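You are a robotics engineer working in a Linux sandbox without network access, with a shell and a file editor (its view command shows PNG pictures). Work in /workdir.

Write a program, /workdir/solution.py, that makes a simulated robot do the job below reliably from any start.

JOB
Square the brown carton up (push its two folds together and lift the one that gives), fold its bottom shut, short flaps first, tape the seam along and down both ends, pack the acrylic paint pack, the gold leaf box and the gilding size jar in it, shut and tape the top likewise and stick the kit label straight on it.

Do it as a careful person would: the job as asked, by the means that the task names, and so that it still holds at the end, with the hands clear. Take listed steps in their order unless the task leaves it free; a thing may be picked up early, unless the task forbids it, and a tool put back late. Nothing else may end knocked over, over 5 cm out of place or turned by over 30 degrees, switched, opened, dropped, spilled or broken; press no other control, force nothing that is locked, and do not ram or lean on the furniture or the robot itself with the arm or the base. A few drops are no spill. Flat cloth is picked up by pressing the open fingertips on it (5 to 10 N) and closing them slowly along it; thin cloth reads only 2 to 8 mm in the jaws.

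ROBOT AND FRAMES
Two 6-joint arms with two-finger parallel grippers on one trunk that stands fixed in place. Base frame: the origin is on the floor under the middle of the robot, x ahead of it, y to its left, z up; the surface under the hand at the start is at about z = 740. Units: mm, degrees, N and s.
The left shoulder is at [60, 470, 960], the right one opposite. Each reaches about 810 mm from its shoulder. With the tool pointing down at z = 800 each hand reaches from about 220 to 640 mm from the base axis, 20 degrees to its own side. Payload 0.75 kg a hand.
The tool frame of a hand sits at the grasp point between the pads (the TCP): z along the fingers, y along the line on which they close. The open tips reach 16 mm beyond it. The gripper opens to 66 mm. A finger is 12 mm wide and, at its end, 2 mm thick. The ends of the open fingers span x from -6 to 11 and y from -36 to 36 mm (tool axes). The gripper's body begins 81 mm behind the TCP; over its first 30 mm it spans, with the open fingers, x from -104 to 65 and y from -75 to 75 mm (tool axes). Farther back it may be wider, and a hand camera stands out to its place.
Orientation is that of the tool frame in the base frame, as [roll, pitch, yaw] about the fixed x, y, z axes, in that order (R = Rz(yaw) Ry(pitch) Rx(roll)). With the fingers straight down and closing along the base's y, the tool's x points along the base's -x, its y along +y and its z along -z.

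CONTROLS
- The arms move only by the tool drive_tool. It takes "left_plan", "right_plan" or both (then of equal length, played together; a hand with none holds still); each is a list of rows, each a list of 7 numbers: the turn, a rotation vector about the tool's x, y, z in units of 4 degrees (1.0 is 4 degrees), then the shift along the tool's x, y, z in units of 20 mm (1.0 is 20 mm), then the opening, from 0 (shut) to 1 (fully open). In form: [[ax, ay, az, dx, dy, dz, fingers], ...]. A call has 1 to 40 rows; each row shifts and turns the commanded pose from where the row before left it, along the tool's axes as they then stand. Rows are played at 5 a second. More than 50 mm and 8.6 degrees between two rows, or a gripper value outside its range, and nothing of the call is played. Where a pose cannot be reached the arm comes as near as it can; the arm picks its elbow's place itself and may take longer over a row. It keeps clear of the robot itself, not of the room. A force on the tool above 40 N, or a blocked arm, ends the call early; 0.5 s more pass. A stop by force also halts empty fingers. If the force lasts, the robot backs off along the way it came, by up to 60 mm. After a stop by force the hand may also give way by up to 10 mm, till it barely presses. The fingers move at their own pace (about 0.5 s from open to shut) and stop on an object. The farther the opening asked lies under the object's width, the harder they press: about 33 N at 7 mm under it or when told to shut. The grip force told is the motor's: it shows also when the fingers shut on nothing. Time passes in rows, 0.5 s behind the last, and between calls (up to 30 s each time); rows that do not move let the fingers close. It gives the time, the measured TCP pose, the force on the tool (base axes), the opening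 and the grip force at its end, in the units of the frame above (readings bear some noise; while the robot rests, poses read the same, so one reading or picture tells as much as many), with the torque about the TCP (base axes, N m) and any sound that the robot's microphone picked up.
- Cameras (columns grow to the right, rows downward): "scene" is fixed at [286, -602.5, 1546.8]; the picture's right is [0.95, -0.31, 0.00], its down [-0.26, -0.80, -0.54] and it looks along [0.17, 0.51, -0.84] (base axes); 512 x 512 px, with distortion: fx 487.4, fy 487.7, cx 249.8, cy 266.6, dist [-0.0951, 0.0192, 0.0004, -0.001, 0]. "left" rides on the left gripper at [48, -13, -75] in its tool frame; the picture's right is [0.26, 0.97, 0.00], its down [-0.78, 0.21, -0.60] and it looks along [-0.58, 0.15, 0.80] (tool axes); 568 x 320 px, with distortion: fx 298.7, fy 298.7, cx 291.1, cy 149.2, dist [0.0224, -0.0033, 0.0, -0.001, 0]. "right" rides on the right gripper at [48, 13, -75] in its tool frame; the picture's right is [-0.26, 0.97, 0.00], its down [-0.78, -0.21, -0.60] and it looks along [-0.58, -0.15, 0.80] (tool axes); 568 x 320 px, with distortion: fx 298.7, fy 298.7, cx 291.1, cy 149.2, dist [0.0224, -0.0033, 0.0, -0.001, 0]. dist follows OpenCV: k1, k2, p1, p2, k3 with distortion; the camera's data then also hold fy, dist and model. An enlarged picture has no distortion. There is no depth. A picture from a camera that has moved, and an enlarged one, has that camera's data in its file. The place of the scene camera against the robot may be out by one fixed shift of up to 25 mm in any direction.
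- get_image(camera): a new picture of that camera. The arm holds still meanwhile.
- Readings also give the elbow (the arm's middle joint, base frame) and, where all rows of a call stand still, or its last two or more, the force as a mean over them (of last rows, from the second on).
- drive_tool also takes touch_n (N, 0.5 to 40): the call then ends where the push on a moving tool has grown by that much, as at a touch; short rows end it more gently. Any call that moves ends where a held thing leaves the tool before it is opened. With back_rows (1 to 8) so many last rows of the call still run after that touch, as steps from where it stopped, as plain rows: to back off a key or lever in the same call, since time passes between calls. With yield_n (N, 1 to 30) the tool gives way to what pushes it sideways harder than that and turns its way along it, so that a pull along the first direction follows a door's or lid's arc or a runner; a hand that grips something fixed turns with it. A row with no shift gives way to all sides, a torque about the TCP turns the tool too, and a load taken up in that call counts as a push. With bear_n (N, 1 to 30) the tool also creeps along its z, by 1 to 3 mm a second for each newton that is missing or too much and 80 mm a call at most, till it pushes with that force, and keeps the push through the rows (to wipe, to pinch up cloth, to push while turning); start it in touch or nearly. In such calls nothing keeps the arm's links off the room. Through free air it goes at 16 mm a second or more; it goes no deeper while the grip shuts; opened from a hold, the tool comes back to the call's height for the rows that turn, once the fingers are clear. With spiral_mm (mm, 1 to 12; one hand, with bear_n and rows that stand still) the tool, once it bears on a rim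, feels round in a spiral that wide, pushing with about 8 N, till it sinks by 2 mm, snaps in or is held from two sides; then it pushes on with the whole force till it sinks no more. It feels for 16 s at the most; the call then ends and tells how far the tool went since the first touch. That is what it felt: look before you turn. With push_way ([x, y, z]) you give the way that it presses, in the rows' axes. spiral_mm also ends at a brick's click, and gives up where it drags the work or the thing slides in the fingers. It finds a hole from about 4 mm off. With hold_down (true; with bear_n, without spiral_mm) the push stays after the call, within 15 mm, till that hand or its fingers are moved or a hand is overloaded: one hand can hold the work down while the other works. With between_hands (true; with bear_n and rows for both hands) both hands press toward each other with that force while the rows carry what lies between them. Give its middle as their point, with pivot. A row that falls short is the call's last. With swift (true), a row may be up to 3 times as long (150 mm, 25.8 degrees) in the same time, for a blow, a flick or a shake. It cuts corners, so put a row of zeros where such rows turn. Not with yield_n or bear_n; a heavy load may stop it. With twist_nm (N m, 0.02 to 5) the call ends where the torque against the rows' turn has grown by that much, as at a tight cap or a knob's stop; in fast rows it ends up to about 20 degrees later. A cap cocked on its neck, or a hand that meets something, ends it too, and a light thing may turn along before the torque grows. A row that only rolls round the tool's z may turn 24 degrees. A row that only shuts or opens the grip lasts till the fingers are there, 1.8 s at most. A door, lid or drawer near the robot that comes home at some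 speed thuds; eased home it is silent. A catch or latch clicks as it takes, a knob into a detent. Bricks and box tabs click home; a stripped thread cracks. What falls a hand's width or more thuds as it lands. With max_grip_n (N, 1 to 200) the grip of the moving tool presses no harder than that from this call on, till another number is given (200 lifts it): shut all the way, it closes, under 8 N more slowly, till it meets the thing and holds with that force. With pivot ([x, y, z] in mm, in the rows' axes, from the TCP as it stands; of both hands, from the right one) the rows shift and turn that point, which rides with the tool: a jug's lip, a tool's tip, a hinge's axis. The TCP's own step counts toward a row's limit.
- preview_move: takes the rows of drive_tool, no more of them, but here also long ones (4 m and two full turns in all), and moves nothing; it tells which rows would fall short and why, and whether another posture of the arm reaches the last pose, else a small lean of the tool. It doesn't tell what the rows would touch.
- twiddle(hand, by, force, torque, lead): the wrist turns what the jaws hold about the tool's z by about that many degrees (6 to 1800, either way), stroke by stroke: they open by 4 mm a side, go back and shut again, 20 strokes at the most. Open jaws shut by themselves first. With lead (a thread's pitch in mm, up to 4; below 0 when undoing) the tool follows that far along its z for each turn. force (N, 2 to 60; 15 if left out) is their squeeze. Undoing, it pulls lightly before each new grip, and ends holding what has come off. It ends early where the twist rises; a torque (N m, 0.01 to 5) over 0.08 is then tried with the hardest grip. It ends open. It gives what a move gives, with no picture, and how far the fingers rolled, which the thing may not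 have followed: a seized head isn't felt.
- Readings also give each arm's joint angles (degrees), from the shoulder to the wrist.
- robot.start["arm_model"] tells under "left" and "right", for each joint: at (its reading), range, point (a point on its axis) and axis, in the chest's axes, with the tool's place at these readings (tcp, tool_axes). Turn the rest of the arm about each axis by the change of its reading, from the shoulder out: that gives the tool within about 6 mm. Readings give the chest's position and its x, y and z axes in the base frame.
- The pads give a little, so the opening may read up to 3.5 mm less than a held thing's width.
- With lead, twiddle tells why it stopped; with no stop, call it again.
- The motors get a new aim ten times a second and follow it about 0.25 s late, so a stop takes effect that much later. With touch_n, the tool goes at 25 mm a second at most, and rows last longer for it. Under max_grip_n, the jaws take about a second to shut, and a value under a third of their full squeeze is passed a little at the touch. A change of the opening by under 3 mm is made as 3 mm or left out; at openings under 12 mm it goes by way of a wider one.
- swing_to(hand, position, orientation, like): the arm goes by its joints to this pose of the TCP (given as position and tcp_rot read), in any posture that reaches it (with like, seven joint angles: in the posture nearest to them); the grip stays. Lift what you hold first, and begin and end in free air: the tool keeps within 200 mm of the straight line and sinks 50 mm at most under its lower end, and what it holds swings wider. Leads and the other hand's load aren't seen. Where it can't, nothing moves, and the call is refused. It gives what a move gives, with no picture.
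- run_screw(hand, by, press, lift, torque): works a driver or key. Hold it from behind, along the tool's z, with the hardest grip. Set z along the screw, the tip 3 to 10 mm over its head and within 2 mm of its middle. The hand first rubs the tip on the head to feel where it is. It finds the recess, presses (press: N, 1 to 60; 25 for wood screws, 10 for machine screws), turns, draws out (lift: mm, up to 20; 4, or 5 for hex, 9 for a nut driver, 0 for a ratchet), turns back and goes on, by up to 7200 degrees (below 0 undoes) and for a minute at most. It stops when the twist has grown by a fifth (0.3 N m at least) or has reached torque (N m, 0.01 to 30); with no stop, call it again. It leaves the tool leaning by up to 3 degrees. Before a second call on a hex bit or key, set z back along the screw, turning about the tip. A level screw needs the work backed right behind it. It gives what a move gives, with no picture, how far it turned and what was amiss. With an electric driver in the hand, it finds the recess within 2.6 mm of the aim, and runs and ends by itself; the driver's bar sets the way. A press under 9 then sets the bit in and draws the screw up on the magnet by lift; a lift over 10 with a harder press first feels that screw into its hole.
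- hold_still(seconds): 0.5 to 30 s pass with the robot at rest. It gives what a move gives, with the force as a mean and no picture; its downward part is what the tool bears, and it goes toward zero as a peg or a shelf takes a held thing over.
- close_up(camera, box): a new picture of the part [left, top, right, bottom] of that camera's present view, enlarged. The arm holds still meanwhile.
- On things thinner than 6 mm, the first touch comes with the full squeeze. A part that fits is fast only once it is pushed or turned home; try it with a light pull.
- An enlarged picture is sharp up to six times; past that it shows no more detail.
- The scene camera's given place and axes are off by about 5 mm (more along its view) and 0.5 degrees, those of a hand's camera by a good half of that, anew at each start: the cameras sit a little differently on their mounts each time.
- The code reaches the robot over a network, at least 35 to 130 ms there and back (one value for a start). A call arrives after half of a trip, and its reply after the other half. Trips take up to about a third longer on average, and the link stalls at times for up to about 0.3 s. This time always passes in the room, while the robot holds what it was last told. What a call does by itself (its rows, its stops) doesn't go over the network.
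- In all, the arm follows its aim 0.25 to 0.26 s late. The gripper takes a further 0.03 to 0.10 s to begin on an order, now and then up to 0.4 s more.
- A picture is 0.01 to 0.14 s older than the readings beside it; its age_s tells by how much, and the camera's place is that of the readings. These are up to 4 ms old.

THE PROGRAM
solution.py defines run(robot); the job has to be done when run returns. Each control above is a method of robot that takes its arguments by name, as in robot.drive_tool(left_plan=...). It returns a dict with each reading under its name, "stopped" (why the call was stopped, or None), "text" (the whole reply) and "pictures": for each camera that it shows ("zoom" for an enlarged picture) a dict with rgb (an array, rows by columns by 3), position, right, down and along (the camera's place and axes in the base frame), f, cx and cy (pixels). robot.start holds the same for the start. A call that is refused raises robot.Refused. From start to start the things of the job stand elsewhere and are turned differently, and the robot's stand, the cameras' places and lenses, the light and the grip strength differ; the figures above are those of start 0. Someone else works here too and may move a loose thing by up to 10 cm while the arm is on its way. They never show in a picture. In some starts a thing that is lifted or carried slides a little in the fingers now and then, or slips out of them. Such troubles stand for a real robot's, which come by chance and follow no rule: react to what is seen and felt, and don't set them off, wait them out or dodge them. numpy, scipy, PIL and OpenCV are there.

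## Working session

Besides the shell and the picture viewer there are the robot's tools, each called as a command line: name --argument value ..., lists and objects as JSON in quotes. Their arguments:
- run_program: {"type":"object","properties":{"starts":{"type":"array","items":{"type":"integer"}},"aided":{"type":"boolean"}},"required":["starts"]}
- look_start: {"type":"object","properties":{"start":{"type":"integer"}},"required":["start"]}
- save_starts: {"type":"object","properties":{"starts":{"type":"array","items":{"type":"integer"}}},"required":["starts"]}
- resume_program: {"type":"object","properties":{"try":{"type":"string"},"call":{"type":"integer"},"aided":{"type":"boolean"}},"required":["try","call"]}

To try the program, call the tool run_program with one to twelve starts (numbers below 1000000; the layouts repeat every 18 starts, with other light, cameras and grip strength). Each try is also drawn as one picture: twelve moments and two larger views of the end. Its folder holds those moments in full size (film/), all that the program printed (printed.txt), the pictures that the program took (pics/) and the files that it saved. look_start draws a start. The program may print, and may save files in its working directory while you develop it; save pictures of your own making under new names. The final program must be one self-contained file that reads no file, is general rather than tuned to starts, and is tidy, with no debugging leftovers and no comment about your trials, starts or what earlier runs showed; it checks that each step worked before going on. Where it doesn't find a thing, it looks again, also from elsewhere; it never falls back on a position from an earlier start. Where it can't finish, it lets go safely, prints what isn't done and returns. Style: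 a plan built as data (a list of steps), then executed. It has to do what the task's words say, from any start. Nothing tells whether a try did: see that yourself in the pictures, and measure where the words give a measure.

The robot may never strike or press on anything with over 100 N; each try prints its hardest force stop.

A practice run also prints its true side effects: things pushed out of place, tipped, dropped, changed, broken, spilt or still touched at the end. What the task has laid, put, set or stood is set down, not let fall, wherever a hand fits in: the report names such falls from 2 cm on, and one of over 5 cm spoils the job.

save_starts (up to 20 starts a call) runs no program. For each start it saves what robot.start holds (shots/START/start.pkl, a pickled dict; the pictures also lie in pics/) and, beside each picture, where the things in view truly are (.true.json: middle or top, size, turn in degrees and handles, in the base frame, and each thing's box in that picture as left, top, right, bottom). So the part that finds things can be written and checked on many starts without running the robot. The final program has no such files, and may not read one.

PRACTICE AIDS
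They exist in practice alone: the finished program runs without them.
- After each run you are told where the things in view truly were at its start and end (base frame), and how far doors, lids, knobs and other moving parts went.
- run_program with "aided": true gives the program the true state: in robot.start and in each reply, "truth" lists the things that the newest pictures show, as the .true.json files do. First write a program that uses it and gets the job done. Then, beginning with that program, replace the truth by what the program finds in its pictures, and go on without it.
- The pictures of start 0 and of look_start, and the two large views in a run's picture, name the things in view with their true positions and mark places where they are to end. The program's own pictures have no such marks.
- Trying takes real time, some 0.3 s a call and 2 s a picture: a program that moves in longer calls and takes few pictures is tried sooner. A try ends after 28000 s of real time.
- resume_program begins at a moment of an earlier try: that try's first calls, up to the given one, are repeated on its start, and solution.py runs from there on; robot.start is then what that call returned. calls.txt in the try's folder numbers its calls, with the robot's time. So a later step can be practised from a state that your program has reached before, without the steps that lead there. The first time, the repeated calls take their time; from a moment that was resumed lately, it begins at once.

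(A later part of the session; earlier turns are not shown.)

```bash
cd /workdir; sed -n 120,146p runs/113_start1020/log.txt | grep -v "  true" | sed 's/  */ /g' | cut -c1-150; cat runs/113_start1020/printed.txt; grep -n "def miss" -B1 -A5 src/s2_arm.py
```

```text
== 10 stand it top up (call 354, t 755, real 1264)
 355 confirm True [28/37 d1.1 n1 p3] gilding size jar [298.3 118.7] 0 err [-1.8 -0.6] 0.0
 363 confirm True [45/52 d1.1 n1 p3] gilding size jar [299.8 117.6] 0 err [-0.3 -1.7] 0.0
 369 lift l [299 118 848] e[-0.4 -1.2 0.5] r0.3 F[ 1 1 -6] w47.0
 372 down l [439 363 767] e[-1.4 0.6 -0.8] r0.4 F[-3 1 5] w47.0
 374 find None [43/46 d1.3 n1 p2] gilding size jar [438.4 362.9] -0 err [-3.3 -0.2] 0.0
 377 confirm True [37/38 d1.5 n1 p3] acrylic paint pack [577.6 156.5] 15 err [-2.3 -0.4] 0.1
 385 confirm True [38/38 d1.8 n1 p3] acrylic paint pack [577.2 156. ] 16 err [-2.8 -0.9] 0.2
!! Setback at 'stand it top up': the hand does not get round the acrylic paint pack
 391 away r [ 429 -250 1044] e[-2.6 2.6 -1.6] r0.3 F[ 0 1 -5] w63.7
 392 away l [595 161 804] e[-0.9 -1.4 -0.4] r0.4 F[ 2 -2 -4] w66.1
 392 find None [138/147 d0.9 n1 p2] ly [379.1 -99.1 818.5] x [ -0.4 100. -0. ] z [100. 0.4 0. ] sh 88 fl [90. 2.]
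 394 find None [139/148 d0.9 n1 p2] ly [379.1 -99.2 818.5] x [ -0.4 100. -0. ] z [100. 0.4 0. ] sh 88 fl [90. 2.]
== 10 stand it top up (call 396, t 824, real 1383)
 396 find None [75/75 d1.2 n1 p2] acrylic paint pack [578.9 156.6] 15 err [-1. -0.2] -0.4
 404 confirm True [39/39 d1.5 n1 p2] acrylic paint pack [576.3 157.2] 15 err [-3.7 0.3] 0.1
 407 confirm True [37/37 d1.8 n1 p2] acrylic paint pack [577. 156.3] 15 err [-2.9 -0.5] 0.1
 412 lift l [598 166 829] e[ 0.2 4.6 -4.5] r0.6 F[ 1 0 -6] w52.9
 416 down l [584 362 757] e[0.1 0.2 1.5] r0.4 F[1 0 4] w52.9
 418 find None [54/54 d1.2 n1 p2] acrylic paint pack [563.7 363.7] 1 err [-2.1 0.9] 0.4
 423 find None [96/103 d0.9 n1 p1] ly [379.3 -98.7 818.5] x [ -0.4 100. -0. ] z [100. 0.4 0. ] sh 88 fl [90. 2.]
 430 confirm True [61/72 d8.2 n1 p3] ly [379.3 -98.7 818.5] x [ -0.4 100. -0. ] z [100. 0.4 0. ] sh 88 fl [90. 2.]
Setback at 'stand it top up': the hand does not get round the acrylic paint pack
70-    @property
71:    def miss(self):
72-        """From where the hand is to where it is aimed."""
73-        return origin(self.target) - origin(self.pose)
74-
75-    @property
76-    def push(self):
```

```bash
cd /workdir; ls; ls src dev | head -80; wc -l src/*.py solution.py; cat src/final.sh; diff <(cat dev/final_v2.py) solution.py && echo same
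```

```text
__pycache__
dev
pics
runs
shots
solution.py
src
start0
v
dev:
007_start13.pkl
007_start8.pkl
col0.py
dry.py
e1.py
e10.py
e11.py
e12.py
e13.py
e14.py
e15.py
e16.py
e17.py
e18.py
e2.py
e3.py
e4.py
e5.py
e6.py
e7.py
e8.py
e9.py
final_v1.py
final_v2.py
grid.py
gun0.py
gun1.py
kin.py
lay.py
lib0.py
lib1.py
mk.sh
p.sh
s040.pkl
s042.pkl
s043.pkl
s044.pkl
s046.pkl
sheet.py
src_v1
src_v10
src_v11
src_v12
src_v13
src_v2
src_v3
src_v4
src_v5
src_v6
src_v7
src_v8
src_v9
steps0.py
steps1.py
steps2.py
t.py
t2.py
t3.py
t4.py
t5.py
tape0.py
vis0.py

src:
build.sh
cfg.json
dev_common.py
dev_log.py
dry.py
final.sh
off.py
s1_geom.py
s2_arm.py
s3_world.py
s4_1pic.py
s4_2eyes.py
s5_steps.py
s6_main.py
    66 src/dev_common.py
   182 src/dev_log.py
    65 src/dry.py
    54 src/off.py
   196 src/s1_geom.py
   507 src/s2_arm.py
   280 src/s3_world.py
   329 src/s4_1pic.py
   311 src/s4_2eyes.py
  1190 src/s5_steps.py
   154 src/s6_main.py
  2956 solution.py
  6290 total
#!/bin/bash
cd /workdir/src; cat s1_geom.py s2_arm.py s3_world.py s4_1pic.py s4_2eyes.py s5_steps.py s6_main.py > ../solution.py
python - <<'P'
import ast,re,collections
src=open('/workdir/solution.py').read(); t=ast.parse(src)
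words=collections.Counter(re.findall(r'[A-Za-z_]\w*',src))
names=set()
for n in ast.walk(t):
    if isinstance(n,(ast.FunctionDef,ast.ClassDef)): names.add(n.name)
    elif isinstance(n,ast.Name) and isinstance(n.ctx,ast.Store): names.add(n.id)
    elif isinstance(n,ast.alias): names.add(n.asname or n.name)
    elif isinstance(n,ast.arg): names.add(n.arg)
    elif isinstance(n,ast.Attribute) and isinstance(n.ctx,ast.Store): names.add(n.attr)
print('lines',src.count('\n'),'longest',max(map(len,src.splitlines())),'once:',sorted(n for n in names if words[n]==1))
P
same
```

```bash
cd /workdir; diff -r dev/src_v13 src -x '*.pyc' -x __pycache__ | head -200
```

```text
diff -r -x '*.pyc' -x __pycache__ dev/src_v13/s3_world.py src/s3_world.py
46c46
<     slack = 0.0
---
>     close_fit = False           # whether the jaws only just go round it
75c75
<     slack = 6.0                 # the jaws fit round it closely, so the fixed camera is trusted less
---
>     close_fit = True
90a91,98
>     def postures(self):
>         """Once it has been seen, one with flat sides may also have tipped over a long edge."""
>         box = self.shape[0]
>         if self.pose is None or box.is_round:
>             return super().postures()
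>         half = box.half[[0, 2, 1]]
>         return [self, replace(self, shape=[Box(shift(z=half[2]), half, box.colour)])]
> 
111c119
<     name, grain, turns, slack = "carton", 14.0, 45.0, 0.0
---
>     name, grain, turns, close_fit = "carton", 14.0, 45.0, False
diff -r -x '*.pyc' -x __pycache__ dev/src_v13/s4_2eyes.py src/s4_2eyes.py
34,36c34,37
<     def tell(self, thing):
<         """If the sighting is sure, let the thing be as it was seen."""
<         if self.fit.sure:
---
>     def tell(self, thing, roughly=False):
>         """If the sighting is good enough, let the thing be as it was seen."""
>         good = self.fit.sure or (roughly and self.fit.share > SURE and self.fit.matched > 4)
>         if good:
38c39
<         return self.fit.sure
---
>         return good
140c141
<         """The nearest match. The fixed camera may be out by the thing's slack, so that the hands' decide."""
---
>         """The nearest match. For a close fit, the fixed camera gets some slack, so that the hands' decide."""
145,147c146,147
<         error = self.fixed.error
<         result = fit(pictures, sketch, np.r_[thing.spread, thing.slack, thing.slack], (16, 9, 5, 3),
<                      self.surroundings(thing))
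---
>         error, slack = self.fixed.error, vec(6, 6) * thing.close_fit
>         result = fit(pictures, sketch, np.r_[thing.spread, slack], (16, 9, 5, 3), self.surroundings(thing))
191c191
<             if best_sighting(sightings).fit.share > PLAIN:
---
>             if best_sighting(sightings).fit.share > (.9 if guess.close_fit else PLAIN):
218c218,219
<         """Whether the thing is where it is believed to be, by what shows as the arms stand."""
---
>         """Whether the thing is where it is believed to be, by what shows as the arms stand. For a close
>         fit, even a single edge is worth heeding."""
221c222
<         sighting.tell(thing)
---
>         sighting.tell(thing, roughly=thing.close_fit)
diff -r -x '*.pyc' -x __pycache__ dev/src_v13/s5_steps.py src/s5_steps.py
48c48
<         all over again if the thing then turns out to be elsewhere."""
---
>         all over again if the thing then turns out to be elsewhere. One hand alone also follows a small shift."""
55c55
<             tracks = move.tracks[:hands]
---
>             tracks, planned_for = move.tracks[:hands], origin(thing.pose)
63c63,64
<                     return move
---
>                     first = tracks[0].shifted(origin(thing.pose) - planned_for) if hands == 1 else tracks[0]
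>                     return move._replace(tracks=(first, *move.tracks[1:]))
1003c1004,1005
<     """Poses on the left of the table in which the item is easy to take and out of the moves' way."""
---
>     """Poses on the left of the table in which the item is easy to take and out of the moves' way;
>     first those with table all round it, against which it shows best."""
1005,1006c1007,1008
<     for y, x, turn in itertools.product(np.arange(scene.left_edge - 38, 100, -25),
<                                         np.arange(scene.near_edge + 40, 580, 25), (0, 180, 90, 270)):
---
>     ys = sorted(np.arange(scene.left_edge - 38, 100, -25), key=lambda y: abs(scene.left_edge - 80 - y))
>     for y, x, turn in itertools.product(ys, np.arange(scene.near_edge + 50, 590, 25), (0, 180, 90, 270)):
1009c1011
<         if (foot[:, 0].min() > scene.near_edge + 12 and foot[:, 1].max() < scene.left_edge - 10
---
>         if (foot[:, 0].min() > scene.near_edge + 18 and foot[:, 1].max() < scene.left_edge - 10
```

```bash
cd /workdir; grep -n "does not get round" -B45 -A25 src/s5_steps.py | sed -n 1,140p; cat /tmp/dall.sh; tail -5 /tmp/d1.txt /tmp/d2.txt
```

```text
27-        self.holds_flaps = False    # which spring open when they are let go
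28-        self.retries = 0        # of the present step
29-
30-    def begin(self, *tracks):
31-        """Bring the arms to the starts of their tracks."""
32-        for track in tracks:
33-            self.rig.travel(track.arm, track.rows[0, :6], self.scene.room(), track.rows[0, 6])
34-
35-    def play(self, name, *tracks, **options):
36-        self.rig.play(*(track[name] for track in tracks), **options)
37-
38-    def close_in(self, *tracks):
39-        self.play("near", *tracks)
40-        self.rig.settle(*(track.arm for track in tracks))
41-
42-    def approach(self, *tracks):
43-        self.begin(*tracks)
44-        self.close_in(*tracks)
45-
46-    def reach(self, thing, plan, what, hands=2):
47-        """Plan a move, clear its way and bring the hands of its first tracks close to the thing;
48-        all over again if the thing then turns out to be elsewhere. One hand alone also follows a small shift."""
49-        if self.retries:
50-            self.eyes.find(thing)
51-        for attempt in range(6):
52-            move = feasible(plan(), what)
53-            if move.cartons and make_way(self, move):
54-                continue
55-            tracks, planned_for = move.tracks[:hands], origin(thing.pose)
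56-            idle = self.rig.other(tracks[0].arm)
57-            if idle.is_free and ball_gaps(tracks[0].balls(), idle.body()).min() < (40 if hands == 2 else 150):
58-                self.eyes.rest(idle, origin(thing.pose))
59-            self.begin(*tracks)
60-            if self.eyes.confirm(thing, 2, attempt):
61-                self.close_in(*tracks)
62-                if self.eyes.confirm(thing, 5, attempt):
63-                    first = tracks[0].shifted(origin(thing.pose) - planned_for) if hands == 1 else tracks[0]
64-                    return move._replace(tracks=(first, *move.tracks[1:]))
65-                self.rig.play(*(track["near"].reversed() for track in tracks))
66-            self.eyes.find(thing)
67-        raise Trouble(f"the {thing.name} does not stay in one place")
68-
69-    def pick_up(self, thing, grasp, track):
70-        arm = grasp.arm
71-        self.play("in", track)
72:        require(np.linalg.norm(arm.miss) < 8, f"the hand does not get round the {thing.name}")
73-        self.play("shut", track, max_grip_n=grasp.squeeze)
74-        require(abs(arm.width - grasp.width) < 4, f"the jaws have missed the {thing.name}")
75-        self.held = thing, grasp, self.homes.pop(thing.name, arm.target @ invert(grasp.pose))
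76-        arm.load, thing.pose = grasp.load, None
77-        self.play("lift", track)
78-        self.check_hold()
79-
80-    def check_hold(self):
81-        thing, grasp, _ = self.held
82-        require(grasp.holds, f"the {thing.name} has slipped")
83-
84-    def set_down(self, track):
85-        """Set down the thing in hand; returns its pose."""
86-        _, grasp, _ = self.held
87-        self.approach(track)
88-        self.check_hold()
89-        self.play("down", track)
90-        pose = grasp.arm.target @ invert(grasp.pose)
91-        self.held, grasp.arm.load = None, Load()
92-        self.play("open", track)
93-        self.play("leave", track)
94-        return pose
95-
96-    def put_back(self):
97-        thing, grasp, home = self.held
cd /workdir/src; export OMP_NUM_THREADS=1 OPENBLAS_NUM_THREADS=1
(timeout ${T:-560} python -u dry.py ${1:-0,1,2,3,4,5,6,7,8} > /tmp/d1.txt 2>&1 &  timeout ${T:-560} python -u dry.py ${2:-9,10,11,12,13,14,15,16,17} > /tmp/d2.txt 2>&1; wait); cat /tmp/d1.txt /tmp/d2.txttail: option used in invalid context -- 5
```

```bash
cd /workdir; sed -n 1,507p src/s2_arm.py
```

```text
# ---------------------------------------------------------------------------- the arms

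TIP, PADS = 16.0, 14.0                          # fingertips beyond the TCP, and beyond the pads' middle
JAWS = 66.0
ELBOW, FOREARM, HAND = vec(59.55, 0, 300), 300.0, 199.8 + TIP
JOINT_LOW, JOINT_HIGH = vec(-175, -104, 2, -175, -105, -175), vec(175, 70, 178, 175, 126, 175)
JOINT_AXIS = (2, 1, 1, 2, 1, 2)
JOINT_SWEEP = vec(9, 9, 7, 3.5, 3.5, 2)         # mm that the arm moves for a degree
SAG = vec(0, .145, .125, .5, .35, 0)            # degrees per N m of the arm's own weight
GIVE = vec(.66, .115, .126, .4, .7, 2.7)        # degrees per N m of load
FRICTION = vec(.18, .65, .4, .12, .12, .25)     # degrees by which a joint trails
MASSES = ((1, .79, (41.7, 0, 210)), (2, .32, (0, 0, 105)), (3, .41, (0, 0, -45)),
          (4, .12, (0, 0, 45)), (5, .85, (-12, 0, 105 - HAND)))

UPPER_ARM_BALLS = np.array([(0, 0, z, 48) for z in range(0, 300, 55)] + [(45, 0, 300, 62)], float)
FOREARM_BALLS = np.array([(0, 0, z, 38) for z in range(50, 280, 45)] + [(0, 0, 300, 45)], float)
PALM_BALLS = np.array(
    [(x, y, -100, 16) for x in (-16, 16) for y in np.linspace(-61, 61, 7)]
    + [(50, y, -94, 17) for y in (-12, 12)]
    + [(x, y, z, 19) for x, z in ((-86, -116), (-64, -128), (-42, -136)) for y in (-6, 6)]
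    + [(0, 0, z, 42) for z in (-140, -175)], float)
FINGER_BALLS = np.array(
    [(x, 2, -2, 3) for x in (-4, 6)] + [(x, 5, -16, 5) for x in (-7, 8)]
    + [(x, 9, -33, 7) for x in (-11, 11)] + [(x, 12, -50, 9) for x in (-14, 0, 14)]
    + [(x, 16, -72, 12) for x in (-16, 0, 16)], float)


@dataclass
class Load:
    """What a hand holds, in the hand's frame."""
    balls: np.ndarray = field(default_factory=lambda: np.zeros((0, 4)))
    weight: float = 0.0
    centre: np.ndarray = field(default_factory=NOWHERE.copy)
    contact: np.ndarray = field(default_factory=NOWHERE.copy)    # where pushes act


class Arm:
    """Kinematics of one arm, and the orders that bring its soft joints to where they are wanted.

    A row is six true joint angles, the opening of the jaws and the force to push with.
    """

    def __init__(self, name):
        self.name = name
        self.side = 1 if name == "left" else -1
        self.shoulder = vec(60, 470 * self.side, 960)
        self.sense = vec(-self.side, 1, 1, -self.side, 1, -self.side)
        self.offsets = np.zeros(6)      # true joint angles less those read
        self.read = np.zeros(6)
        self.width = JAWS
        self.row = np.zeros(10)         # the row last aimed at
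        self.ordered = np.zeros(6)      # the joint angles last ordered for it
        self.trail = np.zeros(6)        # which way each joint went last
        self.trim = np.zeros(6)         # a correction of the orders that holds near one place
        self.trimmed_at = np.zeros(6)
        self.load = Load()

    @property
    def joints(self):
        return self.read + self.offsets

    @property
    def pose(self):
        return self.hand(self.joints)

    @property
    def target(self):
        return self.hand(self.row[:6])

    @property
    def miss(self):
        """From where the hand is to where it is aimed."""
        return origin(self.target) - origin(self.pose)

    @property
    def push(self):
        return self.row[7:]

    @property
    def is_free(self):
        return not self.push.any() and not self.load.weight

    def links(self, joints):
        """The frame behind each joint; the last is the hand's."""
        steps = (shift(*self.shoulder), shift(), shift(*ELBOW), shift(z=FOREARM), shift(),
                 shift(z=HAND))
        frames, frame = [], np.eye(4)
        for i, step in enumerate(steps):
            frame = frame @ step @ spin(JOINT_AXIS[i], self.sense[i] * joints[..., i])
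            frames.append(frame)
        return np.stack(frames, -3)

    def hand(self, joints):
        return self.links(joints)[..., 5, :, :]

    def axes(self, links):
        return np.stack([self.sense[i] * links[..., i, :3, a]
                         for i, a in enumerate(JOINT_AXIS)], -2)

    def solve(self, poses):
        """Joint angles for the poses, wrist bent forward and wrist flipped; NaN out of reach."""
        reach = origin(poses) - HAND * poses[..., :3, 2] - self.shoulder
        span, upper = np.linalg.norm(reach, axis=-1), np.linalg.norm(ELBOW)
        crank = np.degrees(math.atan2(ELBOW[0], ELBOW[2]))
        with np.errstate(invalid="ignore"):
            bend = np.arccos((span ** 2 - upper ** 2 - FOREARM ** 2) / (2 * upper * FOREARM))
            rise = np.arccos((upper ** 2 + span ** 2 - FOREARM ** 2) / (2 * upper * span))
        waist = azimuth(reach.T)
        lean = np.degrees(np.arccos(reach[..., 2] / span) - rise) - crank
        elbow = np.degrees(bend) + crank
        wrist = np.swapaxes(rot_z(waist) @ rot_y(lean + elbow), -1, -2) @ poses
        joints = self.sense * np.stack([
            waist, lean, elbow, azimuth(wrist[..., :2, 2].T),
            np.degrees(np.arccos(np.clip(wrist[..., 2, 2], -1, 1))),
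            azimuth((wrist[..., 2, :2] * (-1, 1)).T)], -1)
        return np.stack([joints, wrap(joints * (1, 1, 1, 1, -1, 1) + (0, 0, 0, 180, 0, 180))])

    def follow(self, poses, start):
        """Joint angles along a row of poses, each nearest to the one before."""
        path = []
        for pair in np.swapaxes(self.solve(poses), 0, 1):
            steps = wrap(pair - start)
            start = start + steps[np.argmin(np.abs(steps).sum(1))]
            path.append(start)

    def balls(self, joints, grip, load=None):
        """The arm as balls: upper arm first, then forearm and palm, then fingers, then the load."""
        links = self.links(joints)
        parts = [place_balls(links[..., link, :, :], balls) for link, balls in
                 ((1, UPPER_ARM_BALLS), (2, FOREARM_BALLS), (5, PALM_BALLS))]
        opened = shift() + np.multiply.outer(grip * JAWS / 2, shift(y=1) - shift())
        parts += [place_balls(links[..., 5, :, :] @ np.diag([1, side, 1, 1]) @ opened, FINGER_BALLS)
                  for side in (1, -1)]
        parts.append(place_balls(links[..., 5, :, :], (load or self.load).balls))
        return np.concatenate(parts, -2)

    def body(self, load=None):
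        return self.balls(self.joints, self.width / JAWS, load)

    def torques(self, links, point, force):
        arms = (point[..., None, :] - origin(links)) / 1000
        return (np.cross(self.axes(links), arms) * force[..., None, :]).sum(-1)

    def orders_for(self, rows):
        """Joint angles to order for the rows, allowing for weight, friction, load and push."""
        joints, links = rows[:, :6], self.links(rows[:, :6])
        trails = []
        for step in np.diff(joints, axis=0, prepend=self.row[None, :6]):
            self.trail = np.clip(self.trail + step / .15, -1, 1)
            trails.append(self.trail)
        self.row = rows[-1].copy()

        def torques(link, point, force):
            return self.torques(links, place(links[:, link], [point])[:, 0], force)

        weight = sum(torques(link, point, 9.81 * mass * Z) * (np.arange(6) <= link)
                     for link, mass, point in MASSES)
        load = (torques(5, self.load.contact, rows[:, 7:])
                + torques(5, self.load.centre, self.load.weight * Z))
        return joints - self.offsets + SAG * weight + GIVE * load + FRICTION * trails + self.trim_for(joints)

    def trim_for(self, joints):
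        return np.multiply.outer(np.interp(sweep(joints - self.trimmed_at), (120, 300), (1, 0)), self.trim)

    def take_reading(self, reply):
        self.width = reply[self.name + "_gripper_width"]
        self.read = np.delete(reply[self.name + "_joint angles"], 2)
        pose = shift(*reply[self.name + "_position"])
        pose[:3, :3] = Rotation.from_euler(
            "xyz", reply[self.name + "_tcp_rot"], degrees=True).as_matrix()
        finer = self.follow((pose @ shift(z=TIP))[None], self.read)[0]
        if np.abs(finer - self.read).max() < .3:
            self.read = finer

    def start_afresh(self):
        """Take the place where the arm stands as its aim."""
        self.row = np.r_[self.joints, self.row[6], NOWHERE]
        self.ordered = self.read.copy()
        self.trim = np.zeros(6)


# ---------------------------------------------------------------------------- tracks and routes

FIRST_FOREARM_BALL = len(UPPER_ARM_BALLS)
FIRST_FINGER_BALL = FIRST_FOREARM_BALL + len(FOREARM_BALLS) + len(PALM_BALLS)
FAIR, AMPLE = 4.5, 12.0     # degrees or mm to spare that count as fair, and as plenty
ROUTE_GAP, IN_THE_WAY = 22.0, 13.0
AT_A_PINCH = -2.0       # the least to spare for a move that has to follow on one already made
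BENT = 11.0             # least bend of the wrist at which it follows rows well


class Key(NamedTuple):
    """A pose for a hand to go to, with its opening and push there and the speed on the way."""
    pose: np.ndarray
    grip: float
    push: np.ndarray = NOWHERE
    pace: float = 20.0      # mm a row
    rows: int = 1           # rows at the least


class Leg(NamedTuple):
    name: str
    arm: Arm
    stretches: list         # for each key, the rows from the key before up to it

    def reversed(self):
        return self._replace(stretches=[rows[::-1] for rows in self.stretches[::-1]])


class Track:
    """A hand's way through named legs of keys, solved for the joints.

    `spare` is the least that the way keeps from joint limits and from obstacles.
    """

    def __init__(self, arm, legs, room, start=None, load=None, may_flip=True):
        self.arm, self.load, self.spans = arm, load or Load(), {}
        last = next(iter(legs.values()))[0]
        if start is not None:
            last = Key(arm.hand(start[:6]), start[6], start[7:])
        poses, extras = [last.pose], [np.r_[last.grip, last.push]]
        for name, keys in legs.items():
            self.spans[name] = []
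            for key in keys:
                step = invert(last.pose) @ key.pose
                count = math.ceil(max(key.rows, np.linalg.norm(origin(step)) / key.pace,
                                      np.linalg.norm(turn_of(step)) / 5))
                shares = np.arange(1, count + 1) / count
                self.spans[name].append(slice(len(poses) - 1, len(poses) + count))
                poses.extend(blend(last.pose, key.pose, shares))
                extras.extend(extras[-1] + np.outer(shares, np.r_[key.grip, key.push] - extras[-1]))
                last = key
        self.rows, self.spare = None, -math.inf
        poses = np.array(poses)
        both = arm.solve(poses)
        if np.isnan(both).any():
            return
        firsts = both[:1 + may_flip, 0] if start is None else [start[:6]]
        paths = [arm.follow(poses, first) for first in firsts]
        path = max(paths, key=lambda p: min(joint_spare(p), AMPLE) - np.abs(p[:, 3]).mean() / 90)
        self.rows, self.spare = np.hstack([path, extras]), min(joint_spare(path), AMPLE)
        if self.spare > AT_A_PINCH:
            self.spare = min(self.spare, leeway(room.gaps(self.balls()).min()))

    def balls(self):
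        return self.arm.balls(self.rows[:, :6], self.rows[:, 6], self.load)

    def shifted(self, offset):
        """The same track, a little to one side; what keeps its shape is the way of the load's contact."""
        links = self.arm.links(self.rows[:, :6])
        spot, axes = place(links[:, 5], [self.load.contact]), self.arm.axes(links)
        slopes = np.concatenate([np.radians(np.cross(axes, spot - origin(links))), axes], -1)
        track = copy(self)
        track.rows = self.rows.copy()
        track.rows[:, :6] += np.linalg.solve(slopes @ np.swapaxes(slopes, 1, 2) + np.eye(6) / 50,
                                             slopes[..., :3] @ offset[:, None])[..., 0]
        return track

    def __getitem__(self, name):
        return Leg(name, self.arm, [self.rows[span] for span in self.spans[name]])


def joint_spare(path):
    """Degrees to spare to joint limits, to the stretched elbow and to a straight or whirling wrist."""
    whirl = np.abs(np.diff(path, axis=0)).max(initial=0)
    return min((path - JOINT_LOW).min() - 3, (JOINT_HIGH - path).min() - 3,
               path[:, 2].min() - 22, np.abs(path[:, 4]).min() - 5, 35 - whirl)


def leeway(gap):
    """What a gap leaves to spare. The balls are roomy, so a slight overlap will do at a pinch."""
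    return max(gap - 3, (gap + 4) / 8) if gap > -4 else gap + 4


def best_of(options, spare=lambda option: option.spare, patience=20):
    """The first option with plenty to spare, else the one with most. Once a fair one is found, only
    so many more are tried."""
    best, most = None, -math.inf
    for option in options:
        value = spare(option)
        if best is None or value > most + min(.5, abs(most) / 10):
            best, most = option, value
        patience -= most > FAIR
        if most >= AMPLE - .5 or patience < 0:
            break
    return best


def first_fair(options, spare=lambda option: option.spare):
    """The first option with a fair amount to spare, else the one with most."""
    return best_of(options, lambda option: min(3 * spare(option), AMPLE))


def first_possible(options):
    return best_of(options, lambda option: AMPLE if option.spare > 0 else option.spare)


def resample(rows, count):
    """`count` rows evenly along the given ones, less the first."""
    at = np.linspace(0, len(rows) - 1, count + 1)[1:]
    return np.column_stack([np.interp(at, np.arange(len(rows)), column) for column in rows.T])


def sweep(joints):
    return np.linalg.norm(joints * JOINT_SWEEP, axis=-1)


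def find_route(arm, goal, free_gap):
    """Waypoints in joint space from the arm's aim to the goal; `free_gap` rates joint angles."""
    ends = np.array([arm.row[:6], goal])
    end_gaps = np.minimum(free_gap(ends), ROUTE_GAP)

    def is_free(a, b):
        line = np.linspace(a, b, 2 + int(sweep(b - a) / 20))
        needed = (end_gaps[:, None] - 3 + sweep(line - ends[:, None]) / 10).min(0)
        return (free_gap(line) >= np.minimum(needed, ROUTE_GAP)).all()

    def usable(nodes):
        nodes = [n for n in nodes if joint_spare(n[None]) > 0]
        return [n for n in nodes if free_gap(n[None])[0] > ROUTE_GAP]

    nodes = list(ends) + usable(
        arm.follow((shift(z=up) @ arm.hand(end) @ back(away))[None], end)[0]
        for end in ends for up, away in ((0, 60), (60, 0), (60, 60), (140, 0), (140, 90), (240, 40)))
    verdicts, dice = {}, np.random.default_rng(0)
    for _ in range(8):
        costs = sweep(np.array(nodes)[:, None] - np.array(nodes)) + 100
        while True:
            for (i, j), free in verdicts.items():
                if not free:
                    costs[i, j] = costs[j, i] = 0
            _, before = dijkstra(costs, indices=1, return_predecessors=True)
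            if before[0] < 0:
                break
            way = [0]
            while way[-1] != 1:
                way.append(before[way[-1]])
            for edge in zip(way, way[1:]):
                if edge not in verdicts:
                    verdicts[edge] = is_free(nodes[edge[0]], nodes[edge[1]])
                if not verdicts[edge]:
                    break
            else:
                return [nodes[i] for i in way]
        shares = np.clip(dice.uniform(-.5, 1.5, (16, 6)), 0, 1)
        extra = ends[0] + shares * (ends[1] - ends[0]) + dice.normal(0, 15, (16, 6))
        extra[:, 1:3] = dice.uniform((-55, 50), (15, 125), (16, 2))
        nodes += usable(extra)
    raise NoWay(f"the {arm.name} arm finds no free way")


# ---------------------------------------------------------------------------- driving

class Rig:
    """Both arms of the robot, driven in true joint angles."""

    def __init__(self, robot):
        self.robot = robot
        self.left, self.right = self.arms = Arm("left"), Arm("right")
        self.note(robot.start)
        for arm in self.arms:
            arm.row[6] = min(arm.width / JAWS, 1)
            arm.start_afresh()

    def other(self, arm):
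        return self.right if arm is self.left else self.left

    def note(self, reply):
        for arm in self.arms:
            if arm.name + "_position" in reply:
                arm.take_reading(reply)
        return reply

    def call(self, control, **arguments):
        try:
            return self.note(getattr(self.robot, control)(**arguments))
        except self.robot.Refused as refusal:
            raise Refusal(f"{control} was refused: {refusal}") from None

    def wait(self, seconds):
        self.call("hold_still", seconds=seconds)

    def drive(self, rows, **options):
        """Play rows, given as {arm: rows}; steps too long for the robot are divided."""
        orders = {}
        for arm, own in rows.items():
            first = np.r_[arm.ordered, arm.row[6]]
            orders[arm] = np.vstack([first, np.c_[arm.orders_for(own), own[:, 6]]])
            arm.ordered = orders[arm][-1, :6]
        sizes = [np.abs(tool_steps(arm, own)) for arm, own in orders.items()]
        parts = np.ceil(np.max([np.maximum(np.linalg.norm(s[:, :3], axis=1) / 2,
                                           np.linalg.norm(s[:, 3:], axis=1) / 2.3)
                                for s in sizes], 0) + 1e-9).astype(int)
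        plans = {}
        for arm, own in orders.items():
            own = np.vstack([own[:1]] + [resample(own[i:i + 2], n) for i, n in enumerate(parts)])
            plans[arm.name + "_plan"] = np.c_[tool_steps(arm, own), own[1:, 6].clip(0, 1)].tolist()
        for i in range(0, parts.sum(), 40):
            reply = self.call("drive_tool", **{k: p[i:i + 40] for k, p in plans.items()}, **options)
            check_stop(reply, rows)

    def play(self, *legs, **options):
        """Drive the arms through their legs, key by key in step with each other."""
        rows = {leg.arm: [] for leg in legs}
        for stretches in zip(*(leg.stretches for leg in legs)):
            count = max(map(len, stretches)) - 1
            for leg, stretch in zip(legs, stretches):
                rows[leg.arm].extend(resample(stretch, count))
        self.drive({arm: np.array(own) for arm, own in rows.items()}, **options)

    def settle(self, *arms, within=1.0):
        """Trim the orders till the hands stand at their aims, apart from the way they push."""
        for _ in range(4):
            errors = {}
            for arm in arms:
                miss, push = arm.miss, arm.push
                held_off = push * (miss @ push) / (push @ push + 1e-9)
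                if np.linalg.norm(miss - held_off) > within:
                    wanted = arm.follow((shift(*-held_off) @ arm.target)[None], arm.row[:6])[0]
                    errors[arm] = np.clip(np.nan_to_num(wanted - arm.joints), -3, 3)
            if not errors:
                return
            for arm, error in errors.items():
                arm.trim, arm.trimmed_at = arm.trim_for(arm.row[:6]) + error, arm.row[:6]
                arm.trail = np.clip(arm.trail + error / .15, -1, 1)
            self.drive({arm: arm.row[None] for arm in errors})

    def swing(self, arm, joints):
        """Go to joint angles near by as an absolute order, which also sets the wrist's posture;
        tells whether the robot has taken the order."""
        row, ordered = arm.row, arm.orders_for(np.r_[joints, arm.row[6], NOWHERE][None])[0]
        pose = arm.hand(ordered) @ back(TIP)
        angles = Rotation.from_matrix(pose[:3, :3]).as_euler("xyz", degrees=True)
        try:
            reply = self.call("swing_to", hand=arm.name, position=origin(pose).tolist(),
                              orientation=angles.tolist(), like=np.insert(ordered, 2, 0).tolist())
        except Refusal:
            arm.row = row
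            return False
        arm.ordered = ordered
        check_stop(reply, [arm])
        return True

    def travel(self, arm, goal, room, grip=None):
        """Bring an arm to joint angles on a way that is clear of the room and the other arm."""
        grip = arm.row[6] if grip is None else grip
        other, widest = self.other(arm).body(), max(grip, arm.width / JAWS)

        def free_gap(joints):
            balls = arm.balls(joints, widest)
            return np.minimum(room.gaps(balls, strict=True), ball_gaps(balls, other) - 10)

        arm.trim = np.zeros(6)
        for _ in range(3):
            if self.take_route(arm, find_route(arm, goal, free_gap), grip):
                return
            arm.start_afresh()
        raise Trouble(f"the {arm.name} arm does not follow its way")

    def take_route(self, arm, route, grip):
        """Tells whether the arm has got to the route's end."""
        for index, stretch in enumerate(split_route(route)):
            if index:
                self.swing(arm, stretch[0])
            path = np.vstack([eased(a, b) for a, b in zip([arm.row[:6]] + stretch[1:], stretch[1:])])
            grips = np.linspace(arm.row[6], grip, len(path) + 1)[1:]
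            self.drive({arm: np.c_[path, grips, np.zeros((len(path), 3))]})
            if sweep(arm.joints - stretch[-1]) > 40:
                if np.linalg.norm(arm.miss) > 60 or not self.swing(arm, stretch[-1]):
                    return False
        return True


def check_stop(reply, arms):
    if reply["stopped"]:
        for arm in arms:
            arm.start_afresh()
        raise Trouble(f"a move was stopped: {reply['stopped']}")


def split_route(route):
    """Rows get stuck where the wrist is straight, so leave gaps there for swings."""
    stretches = [[route[0]]]
    for a, b in zip(route, route[1:]):
        if a[4] * b[4] < 0:
            shares = np.clip((a[4] - np.sign(a[4]) * vec(BENT, -BENT)) / (a[4] - b[4]), 0, 1)
            stretches[-1].append(a + shares[0] * (b - a))
            stretches.append([a + shares[1] * (b - a)])
        stretches[-1].append(b)
    return stretches


def eased(a, b):
    """Joint angles from one set to the other, starting and ending slowly."""
    count = 2 + int(max(sweep(b - a) / 32, np.abs(b - a)[3:].sum() / 8))
    shares = np.arange(1, count + 1) / count
    return a + np.outer(shares - sin(360 * shares) / 12, b - a)


def tool_steps(arm, orders):
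    """The robot's rows, less the opening, that lead from each set of joint angles to the next."""
    poses = arm.hand(orders[:, :6]) @ back(TIP)
    steps = invert(poses[:-1]) @ poses[1:]
    return np.c_[turn_of(steps) / 4, origin(steps) / 20]
```

```bash
cd /workdir; ls runs | grep '^114'; grep -rn "does not get round" runs/11[0-4]*/printed.txt; cat runs/114_start2028/printed.txt | head -40; sed -n 96,330p src/s5_steps.py
```

```text
114_start2017
114_start2018
114_start2019
114_start2020
114_start2023
114_start2025
114_start2027
114_start2028
114_start2029
114_start2030
114_start2031
114_start2033
runs/111_start1022/printed.txt:1:Setback at 'lay the flat carton ready': the hand does not get round the acrylic paint pack
runs/112_start1017/printed.txt:1:Setback at 'lay the flat carton ready': the hand does not get round the gilding size jar
runs/113_start1020/printed.txt:1:Setback at 'stand it top up': the hand does not get round the acrylic paint pack
runs/114_start2028/printed.txt:1:Setback at 'pack the acrylic paint pack': the hand does not get round the acrylic paint pack
Setback at 'pack the acrylic paint pack': the hand does not get round the acrylic paint pack
    def put_back(self):
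        thing, grasp, home = self.held
        tracks = (put_track(grasp, shift(*aside) @ home, self.scene.room())
                  for aside in itertools.product((0, -20, 20), repeat=2))
        pose = self.set_down(feasible(first_possible(tracks), f"put the {thing.name} back", AT_A_PINCH))
        thing.pose = shift(*(origin(pose) - origin(home))[:2]) @ home

    def draw_back(self, arm):
        """Ease the hand's push, open it a little if it is empty, and take it up and back."""
        grip = arm.row[6] if arm.load.weight else min(1, (arm.width + 12) / JAWS)
        ways = ((50, 0), (40, 40), (0, 50), (0, 0))
        if not arm.load.weight and arm.row[6] == 0:
            ways = ((10, 60), (0, 40)) + ways
        legs = ({"away": [Key(arm.target, grip, rows=4), Key(shift(z=up) @ arm.target @ back(out), grip)]}
                for up, out in ways)
        tracks = (Track(arm, way, Room([]), start=arm.row) for way in legs)
        self.play("away", feasible(first_possible(tracks), "draw back", -math.inf))

    def notice_loss(self):
        """If the thing in hand is gone, expect it under the hand; returns it if that is on the table."""
        if not self.held or self.held[1].holds:
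            return None
        (thing, grasp, home), carton = self.held, self.scene.carton
        thing.pose = shift(*(origin(grasp.arm.pose) - origin(home @ grasp.pose))[:2]) @ home
        self.held, self.homes[thing.name], grasp.arm.load = None, home, Load()
        if isinstance(thing, Item) and carton.stands_on_bottom and carton.is_under(origin(thing.pose)):
            return thing.settle_in(carton, thing.pose)
        return thing

    def let_go(self):
        """Put back what is in hand, free both hands, and look for what has slipped."""
        lost = None
        for arm in (self.right, self.left):
            for _ in range(3):
                lost = self.notice_loss() or lost
                with suppress(Trouble):
                    self.draw_back(arm)
                    if self.held and self.held[1].arm is arm:
                        self.put_back()
                    break
        if self.holds_flaps:
            self.scene.carton, self.holds_flaps = self.scene.carton.sprung(), False
        if lost:
            self.eyes.find(lost)


class Move(NamedTuple):
    """Tracks for the hands, and the shapes that the carton goes through meanwhile."""
    tracks: tuple
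    cartons: tuple = ()
    limit: float = AMPLE
    grasp: Grasp = None
    cramps: Callable = None     # tells of an item whether it would be hard to get at afterwards

    @property
    def spare(self):
        return min([self.limit] + [track.spare for track in self.tracks])

    def carton_balls(self):
        return np.array([as_balls(np.vstack([panel.dots(25) for panel in carton.boxes()]))
                         for carton in self.cartons])

    def heeding(self, room, leaves=False):
        """The move, rated also by how near the carton comes to the things in the room. If it leaves
        its place, a tight start does not count against it."""
        if self.spare <= 0:
            return self
        balls = self.carton_balls()
        gap = gaps(balls, room.boxes)
        gap += leaves * max(0, AMPLE - gap[0]) * np.minimum(1, np.linspace(2, 0, len(gap)))
        return self._replace(limit=min(self.limit, leeway(gap.min() + 2),
                                       room.loose_gaps(balls[1:] if len(balls) > 1 else balls).min() - 3))

    def touches(self, item):
        balls = [track.balls() for track in self.tracks] + [self.carton_balls()] * bool(self.cartons)
        return (min(gaps(each, [item.box()]).min() for each in balls) < IN_THE_WAY
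                or bool(self.cramps and self.cramps(item)))


def best_track(arm, variants, room, **how):
    return best_of(Track(arm, legs, room, **how) for legs in variants)


def feasible(option, what, least=0.0):
    require(option is not None and option.spare > least, f"no room or reach to {what}")
    return option


def pick_track(grasp, poses, room, lift=80):
    """The best way to take a thing from above, as if it had one of these poses."""
    def legs(pose):
        def key(opening, up=0, **how):
            return Key(shift(z=up) @ pose @ grasp.pose, opening, **how)

        return {"near": [key(grasp.opening, 90), key(grasp.opening, 40)], "in": [key(grasp.opening, pace=10)],
                "shut": [key(0), key(0, rows=7)], "lift": [key(0, lift, pace=15)]}

    return best_track(grasp.arm, map(legs, poses), room, may_flip=False)


def put_track(grasp, pose, room, clear=80):
    def key(opening, up=0, **how):
        return Key(shift(z=up) @ pose @ grasp.pose, opening, **how)

    held, loose = grasp.width / JAWS, min(1, (grasp.width + 10) / JAWS)
    legs = {"near": [key(held, clear), key(held, 14)], "down": [key(held, 1, pace=4)],
            "open": [key(loose, rows=3)], "leave": [key(loose, clear + 10, pace=15)]}
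    track = Track(grasp.arm, legs, room, load=grasp.load, may_flip=False)
    if track.rows is not None:
        track.rows[:track.spans["down"][-1].stop, 6] = 0
    return track


def work_room(scene):
    """The obstacles for work on the carton."""
    return Room(scene.boxes(scene.carton, *scene.items), [item.box() for item in scene.loose_items()])


def make_way(job, *moves):
    """Set aside the loose items that lie in the way of these moves; tells if there were any."""
    for count in range(2 * len(job.scene.items)):
        blocking = [item for item in job.scene.loose_items() if any(m.touches(item) for m in moves)]
        if not blocking:
            return count > 0
        set_aside(job, blocking, moves)
    raise Trouble("things remain in the way")


# ---------------------------------------------------------------------------- moving the carton

class Hold(NamedTuple):
    """A hand on the carton: its pose (or one for each stage), opening and push in the carton's frame."""
    pose: np.ndarray
    grip: float
    push: np.ndarray
    friction: float = 0.0       # that the hand has to overcome on the way
    give: float = 0.0           # how far the carton yields before the hand holds it


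def carrying(hold, way):
    """A hand that takes the carton along by pressing on it."""
    hands, pushes = way @ hold.pose, way[:, :3, :3] @ hold.push

    def key(stage, gap=0, lift=0, pressed=0, pull=NOWHERE, **how):
        return Key(shift(*(lift * Z - gap * unit(pushes[stage]))) @ hands[stage], hold.grip,
                   pressed * pushes[stage] + pull, **how)

    steps = np.diff(origin(hands), axis=0)
    pulls = hold.friction * steps / (np.linalg.norm(steps, axis=1, keepdims=True) + .1)
    return {"near": [key(0, hold.give + 30, 40), key(0, hold.give + 15)],
            "take": [key(0, pace=6), key(0, pressed=1, rows=3)],
            "move": [key(stage, pressed=1, pull=pull, pace=12) for stage, pull in enumerate(pulls, 1)]
            + [key(-1, pressed=1)],
            "leave": [key(-1, rows=3), key(-1, hold.give + 15, pace=15), key(-1, hold.give + 30, 40)]}


def carry_move(job, carton, way, left_ways, right_ways):
    """The best of each hand's ways, if it has any, to take the carton through the poses of `way`."""
    room = work_room(job.scene)
    move = Move((), tuple(replace(carton, pose=pose) for pose in way)).heeding(room, leaves=True)
    for arm, variants in ((job.left, left_ways), (job.right, right_ways)):
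        if variants and move.spare > 0:
            move = move._replace(tracks=move.tracks + (best_track(arm, variants, room),))
    return move


def carry(job, move, pinched=False):
    arms = [track.arm for track in move.tracks]
    job.play("take", *move.tracks, max_grip_n=HARDEST)
    if pinched:
        check_pinch(*arms)
    job.play("move", *move.tracks)
    job.rig.settle(*arms, within=2.5)
    job.scene.carton = move.cartons[-1].upright()
    job.play("leave", *move.tracks)


def level_ways(first, last):
    """Ways along the table from one pose to the other; the turn and the sideways shift each come
    all along, late or early."""
    shares = np.linspace(0, 1, 9)
    timings = [timing.clip(0, 1) for timing in (shares, (shares - .4) / .6, shares / .6)]
    for sideways, turned in itertools.product(timings, timings):
        way = blend(first, last, turned)
        way[:, :3, 3] = origin(first) + np.c_[shares, sideways, shares] * (origin(last) - origin(first))
        yield way


DRAG_PRESS = 14.0
GYRATION = 105.0    # radius at which the table's friction acts on the flat carton


def pressed_flat(carton):
    """The lying carton as it is under a finger, and by how much it yields till then."""
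    return Carton.lying(carton.base, FLAT), WIDTH * sin(carton.shear - FLAT)


def drag_move(job, carton, goal):
    """Both hands press the lying carton flat and take it along."""
    flat, give = pressed_flat(carton)

    def ways(side, pull, spots, way):
        for (dip, toward), (x, y) in itertools.product(((58, 70), (50, 50), (50, 90), (38, 65)), spots):
            hand = invert(flat.pose) @ flat.base @ shift(x, y, 14) @ aim(-side * toward, dip)
            yield carrying(Hold(hand, 0, -DRAG_PRESS * Y, pull, give), way)

    return best_of(carry_move(job, flat, way, ways(1, 3.5, ((-20, 50), (-90, 50), (-90, -30), (-100, 80)), way),
                              ways(-1, 6, ((-20, -190), (-90, -190)), way))
                   for way in level_ways(flat.pose, goal.pose))


def trailing(pose, spots):
    """The poses of a flat carton that swings behind a finger which goes through the spots."""
    way = [pose]
    for here, there in zip(spots, spots[1:]):
        lever = here - origin(way[-1])
        turn = np.cross(lever, there - here)[2] / (GYRATION ** 2 + lever @ lever)
        way.append(shift(*there) @ rot_z(np.degrees(turn)) @ shift(*-here) @ way[-1])
    return way


def fetch_move(job, carton, misplacement):
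    """The right hand alone presses the lying carton flat and takes it as near to its place as it can."""
    flat, give = pressed_flat(carton)
    middle = flat.base @ shift(0, -WIDTH / 2, 14)

    def option(spots):
        holds = (Hold(aim(toward, 58), 0, -DRAG_PRESS * Z, 6, give) for toward in (70, 40, 100, 10))
        way = np.array([shift(*spot) for spot in spots])
        return carry_move(job, flat, trailing(flat.pose, spots), None, (carrying(hold, way) for hold in holds))

    paths = [place(middle, (x, y, 0)) + np.linspace(NOWHERE, (ahead, aside, 0), 7)
             for x, y, ahead, aside in itertools.product((-70, 0, 70), range(-120, 121, 30),
                                                         range(-160, 81, 30), range(-60, 181, 30))]
    paths.sort(key=lambda spots: misplacement(flat.at(trailing(flat.pose, spots)[-1]).base))
```

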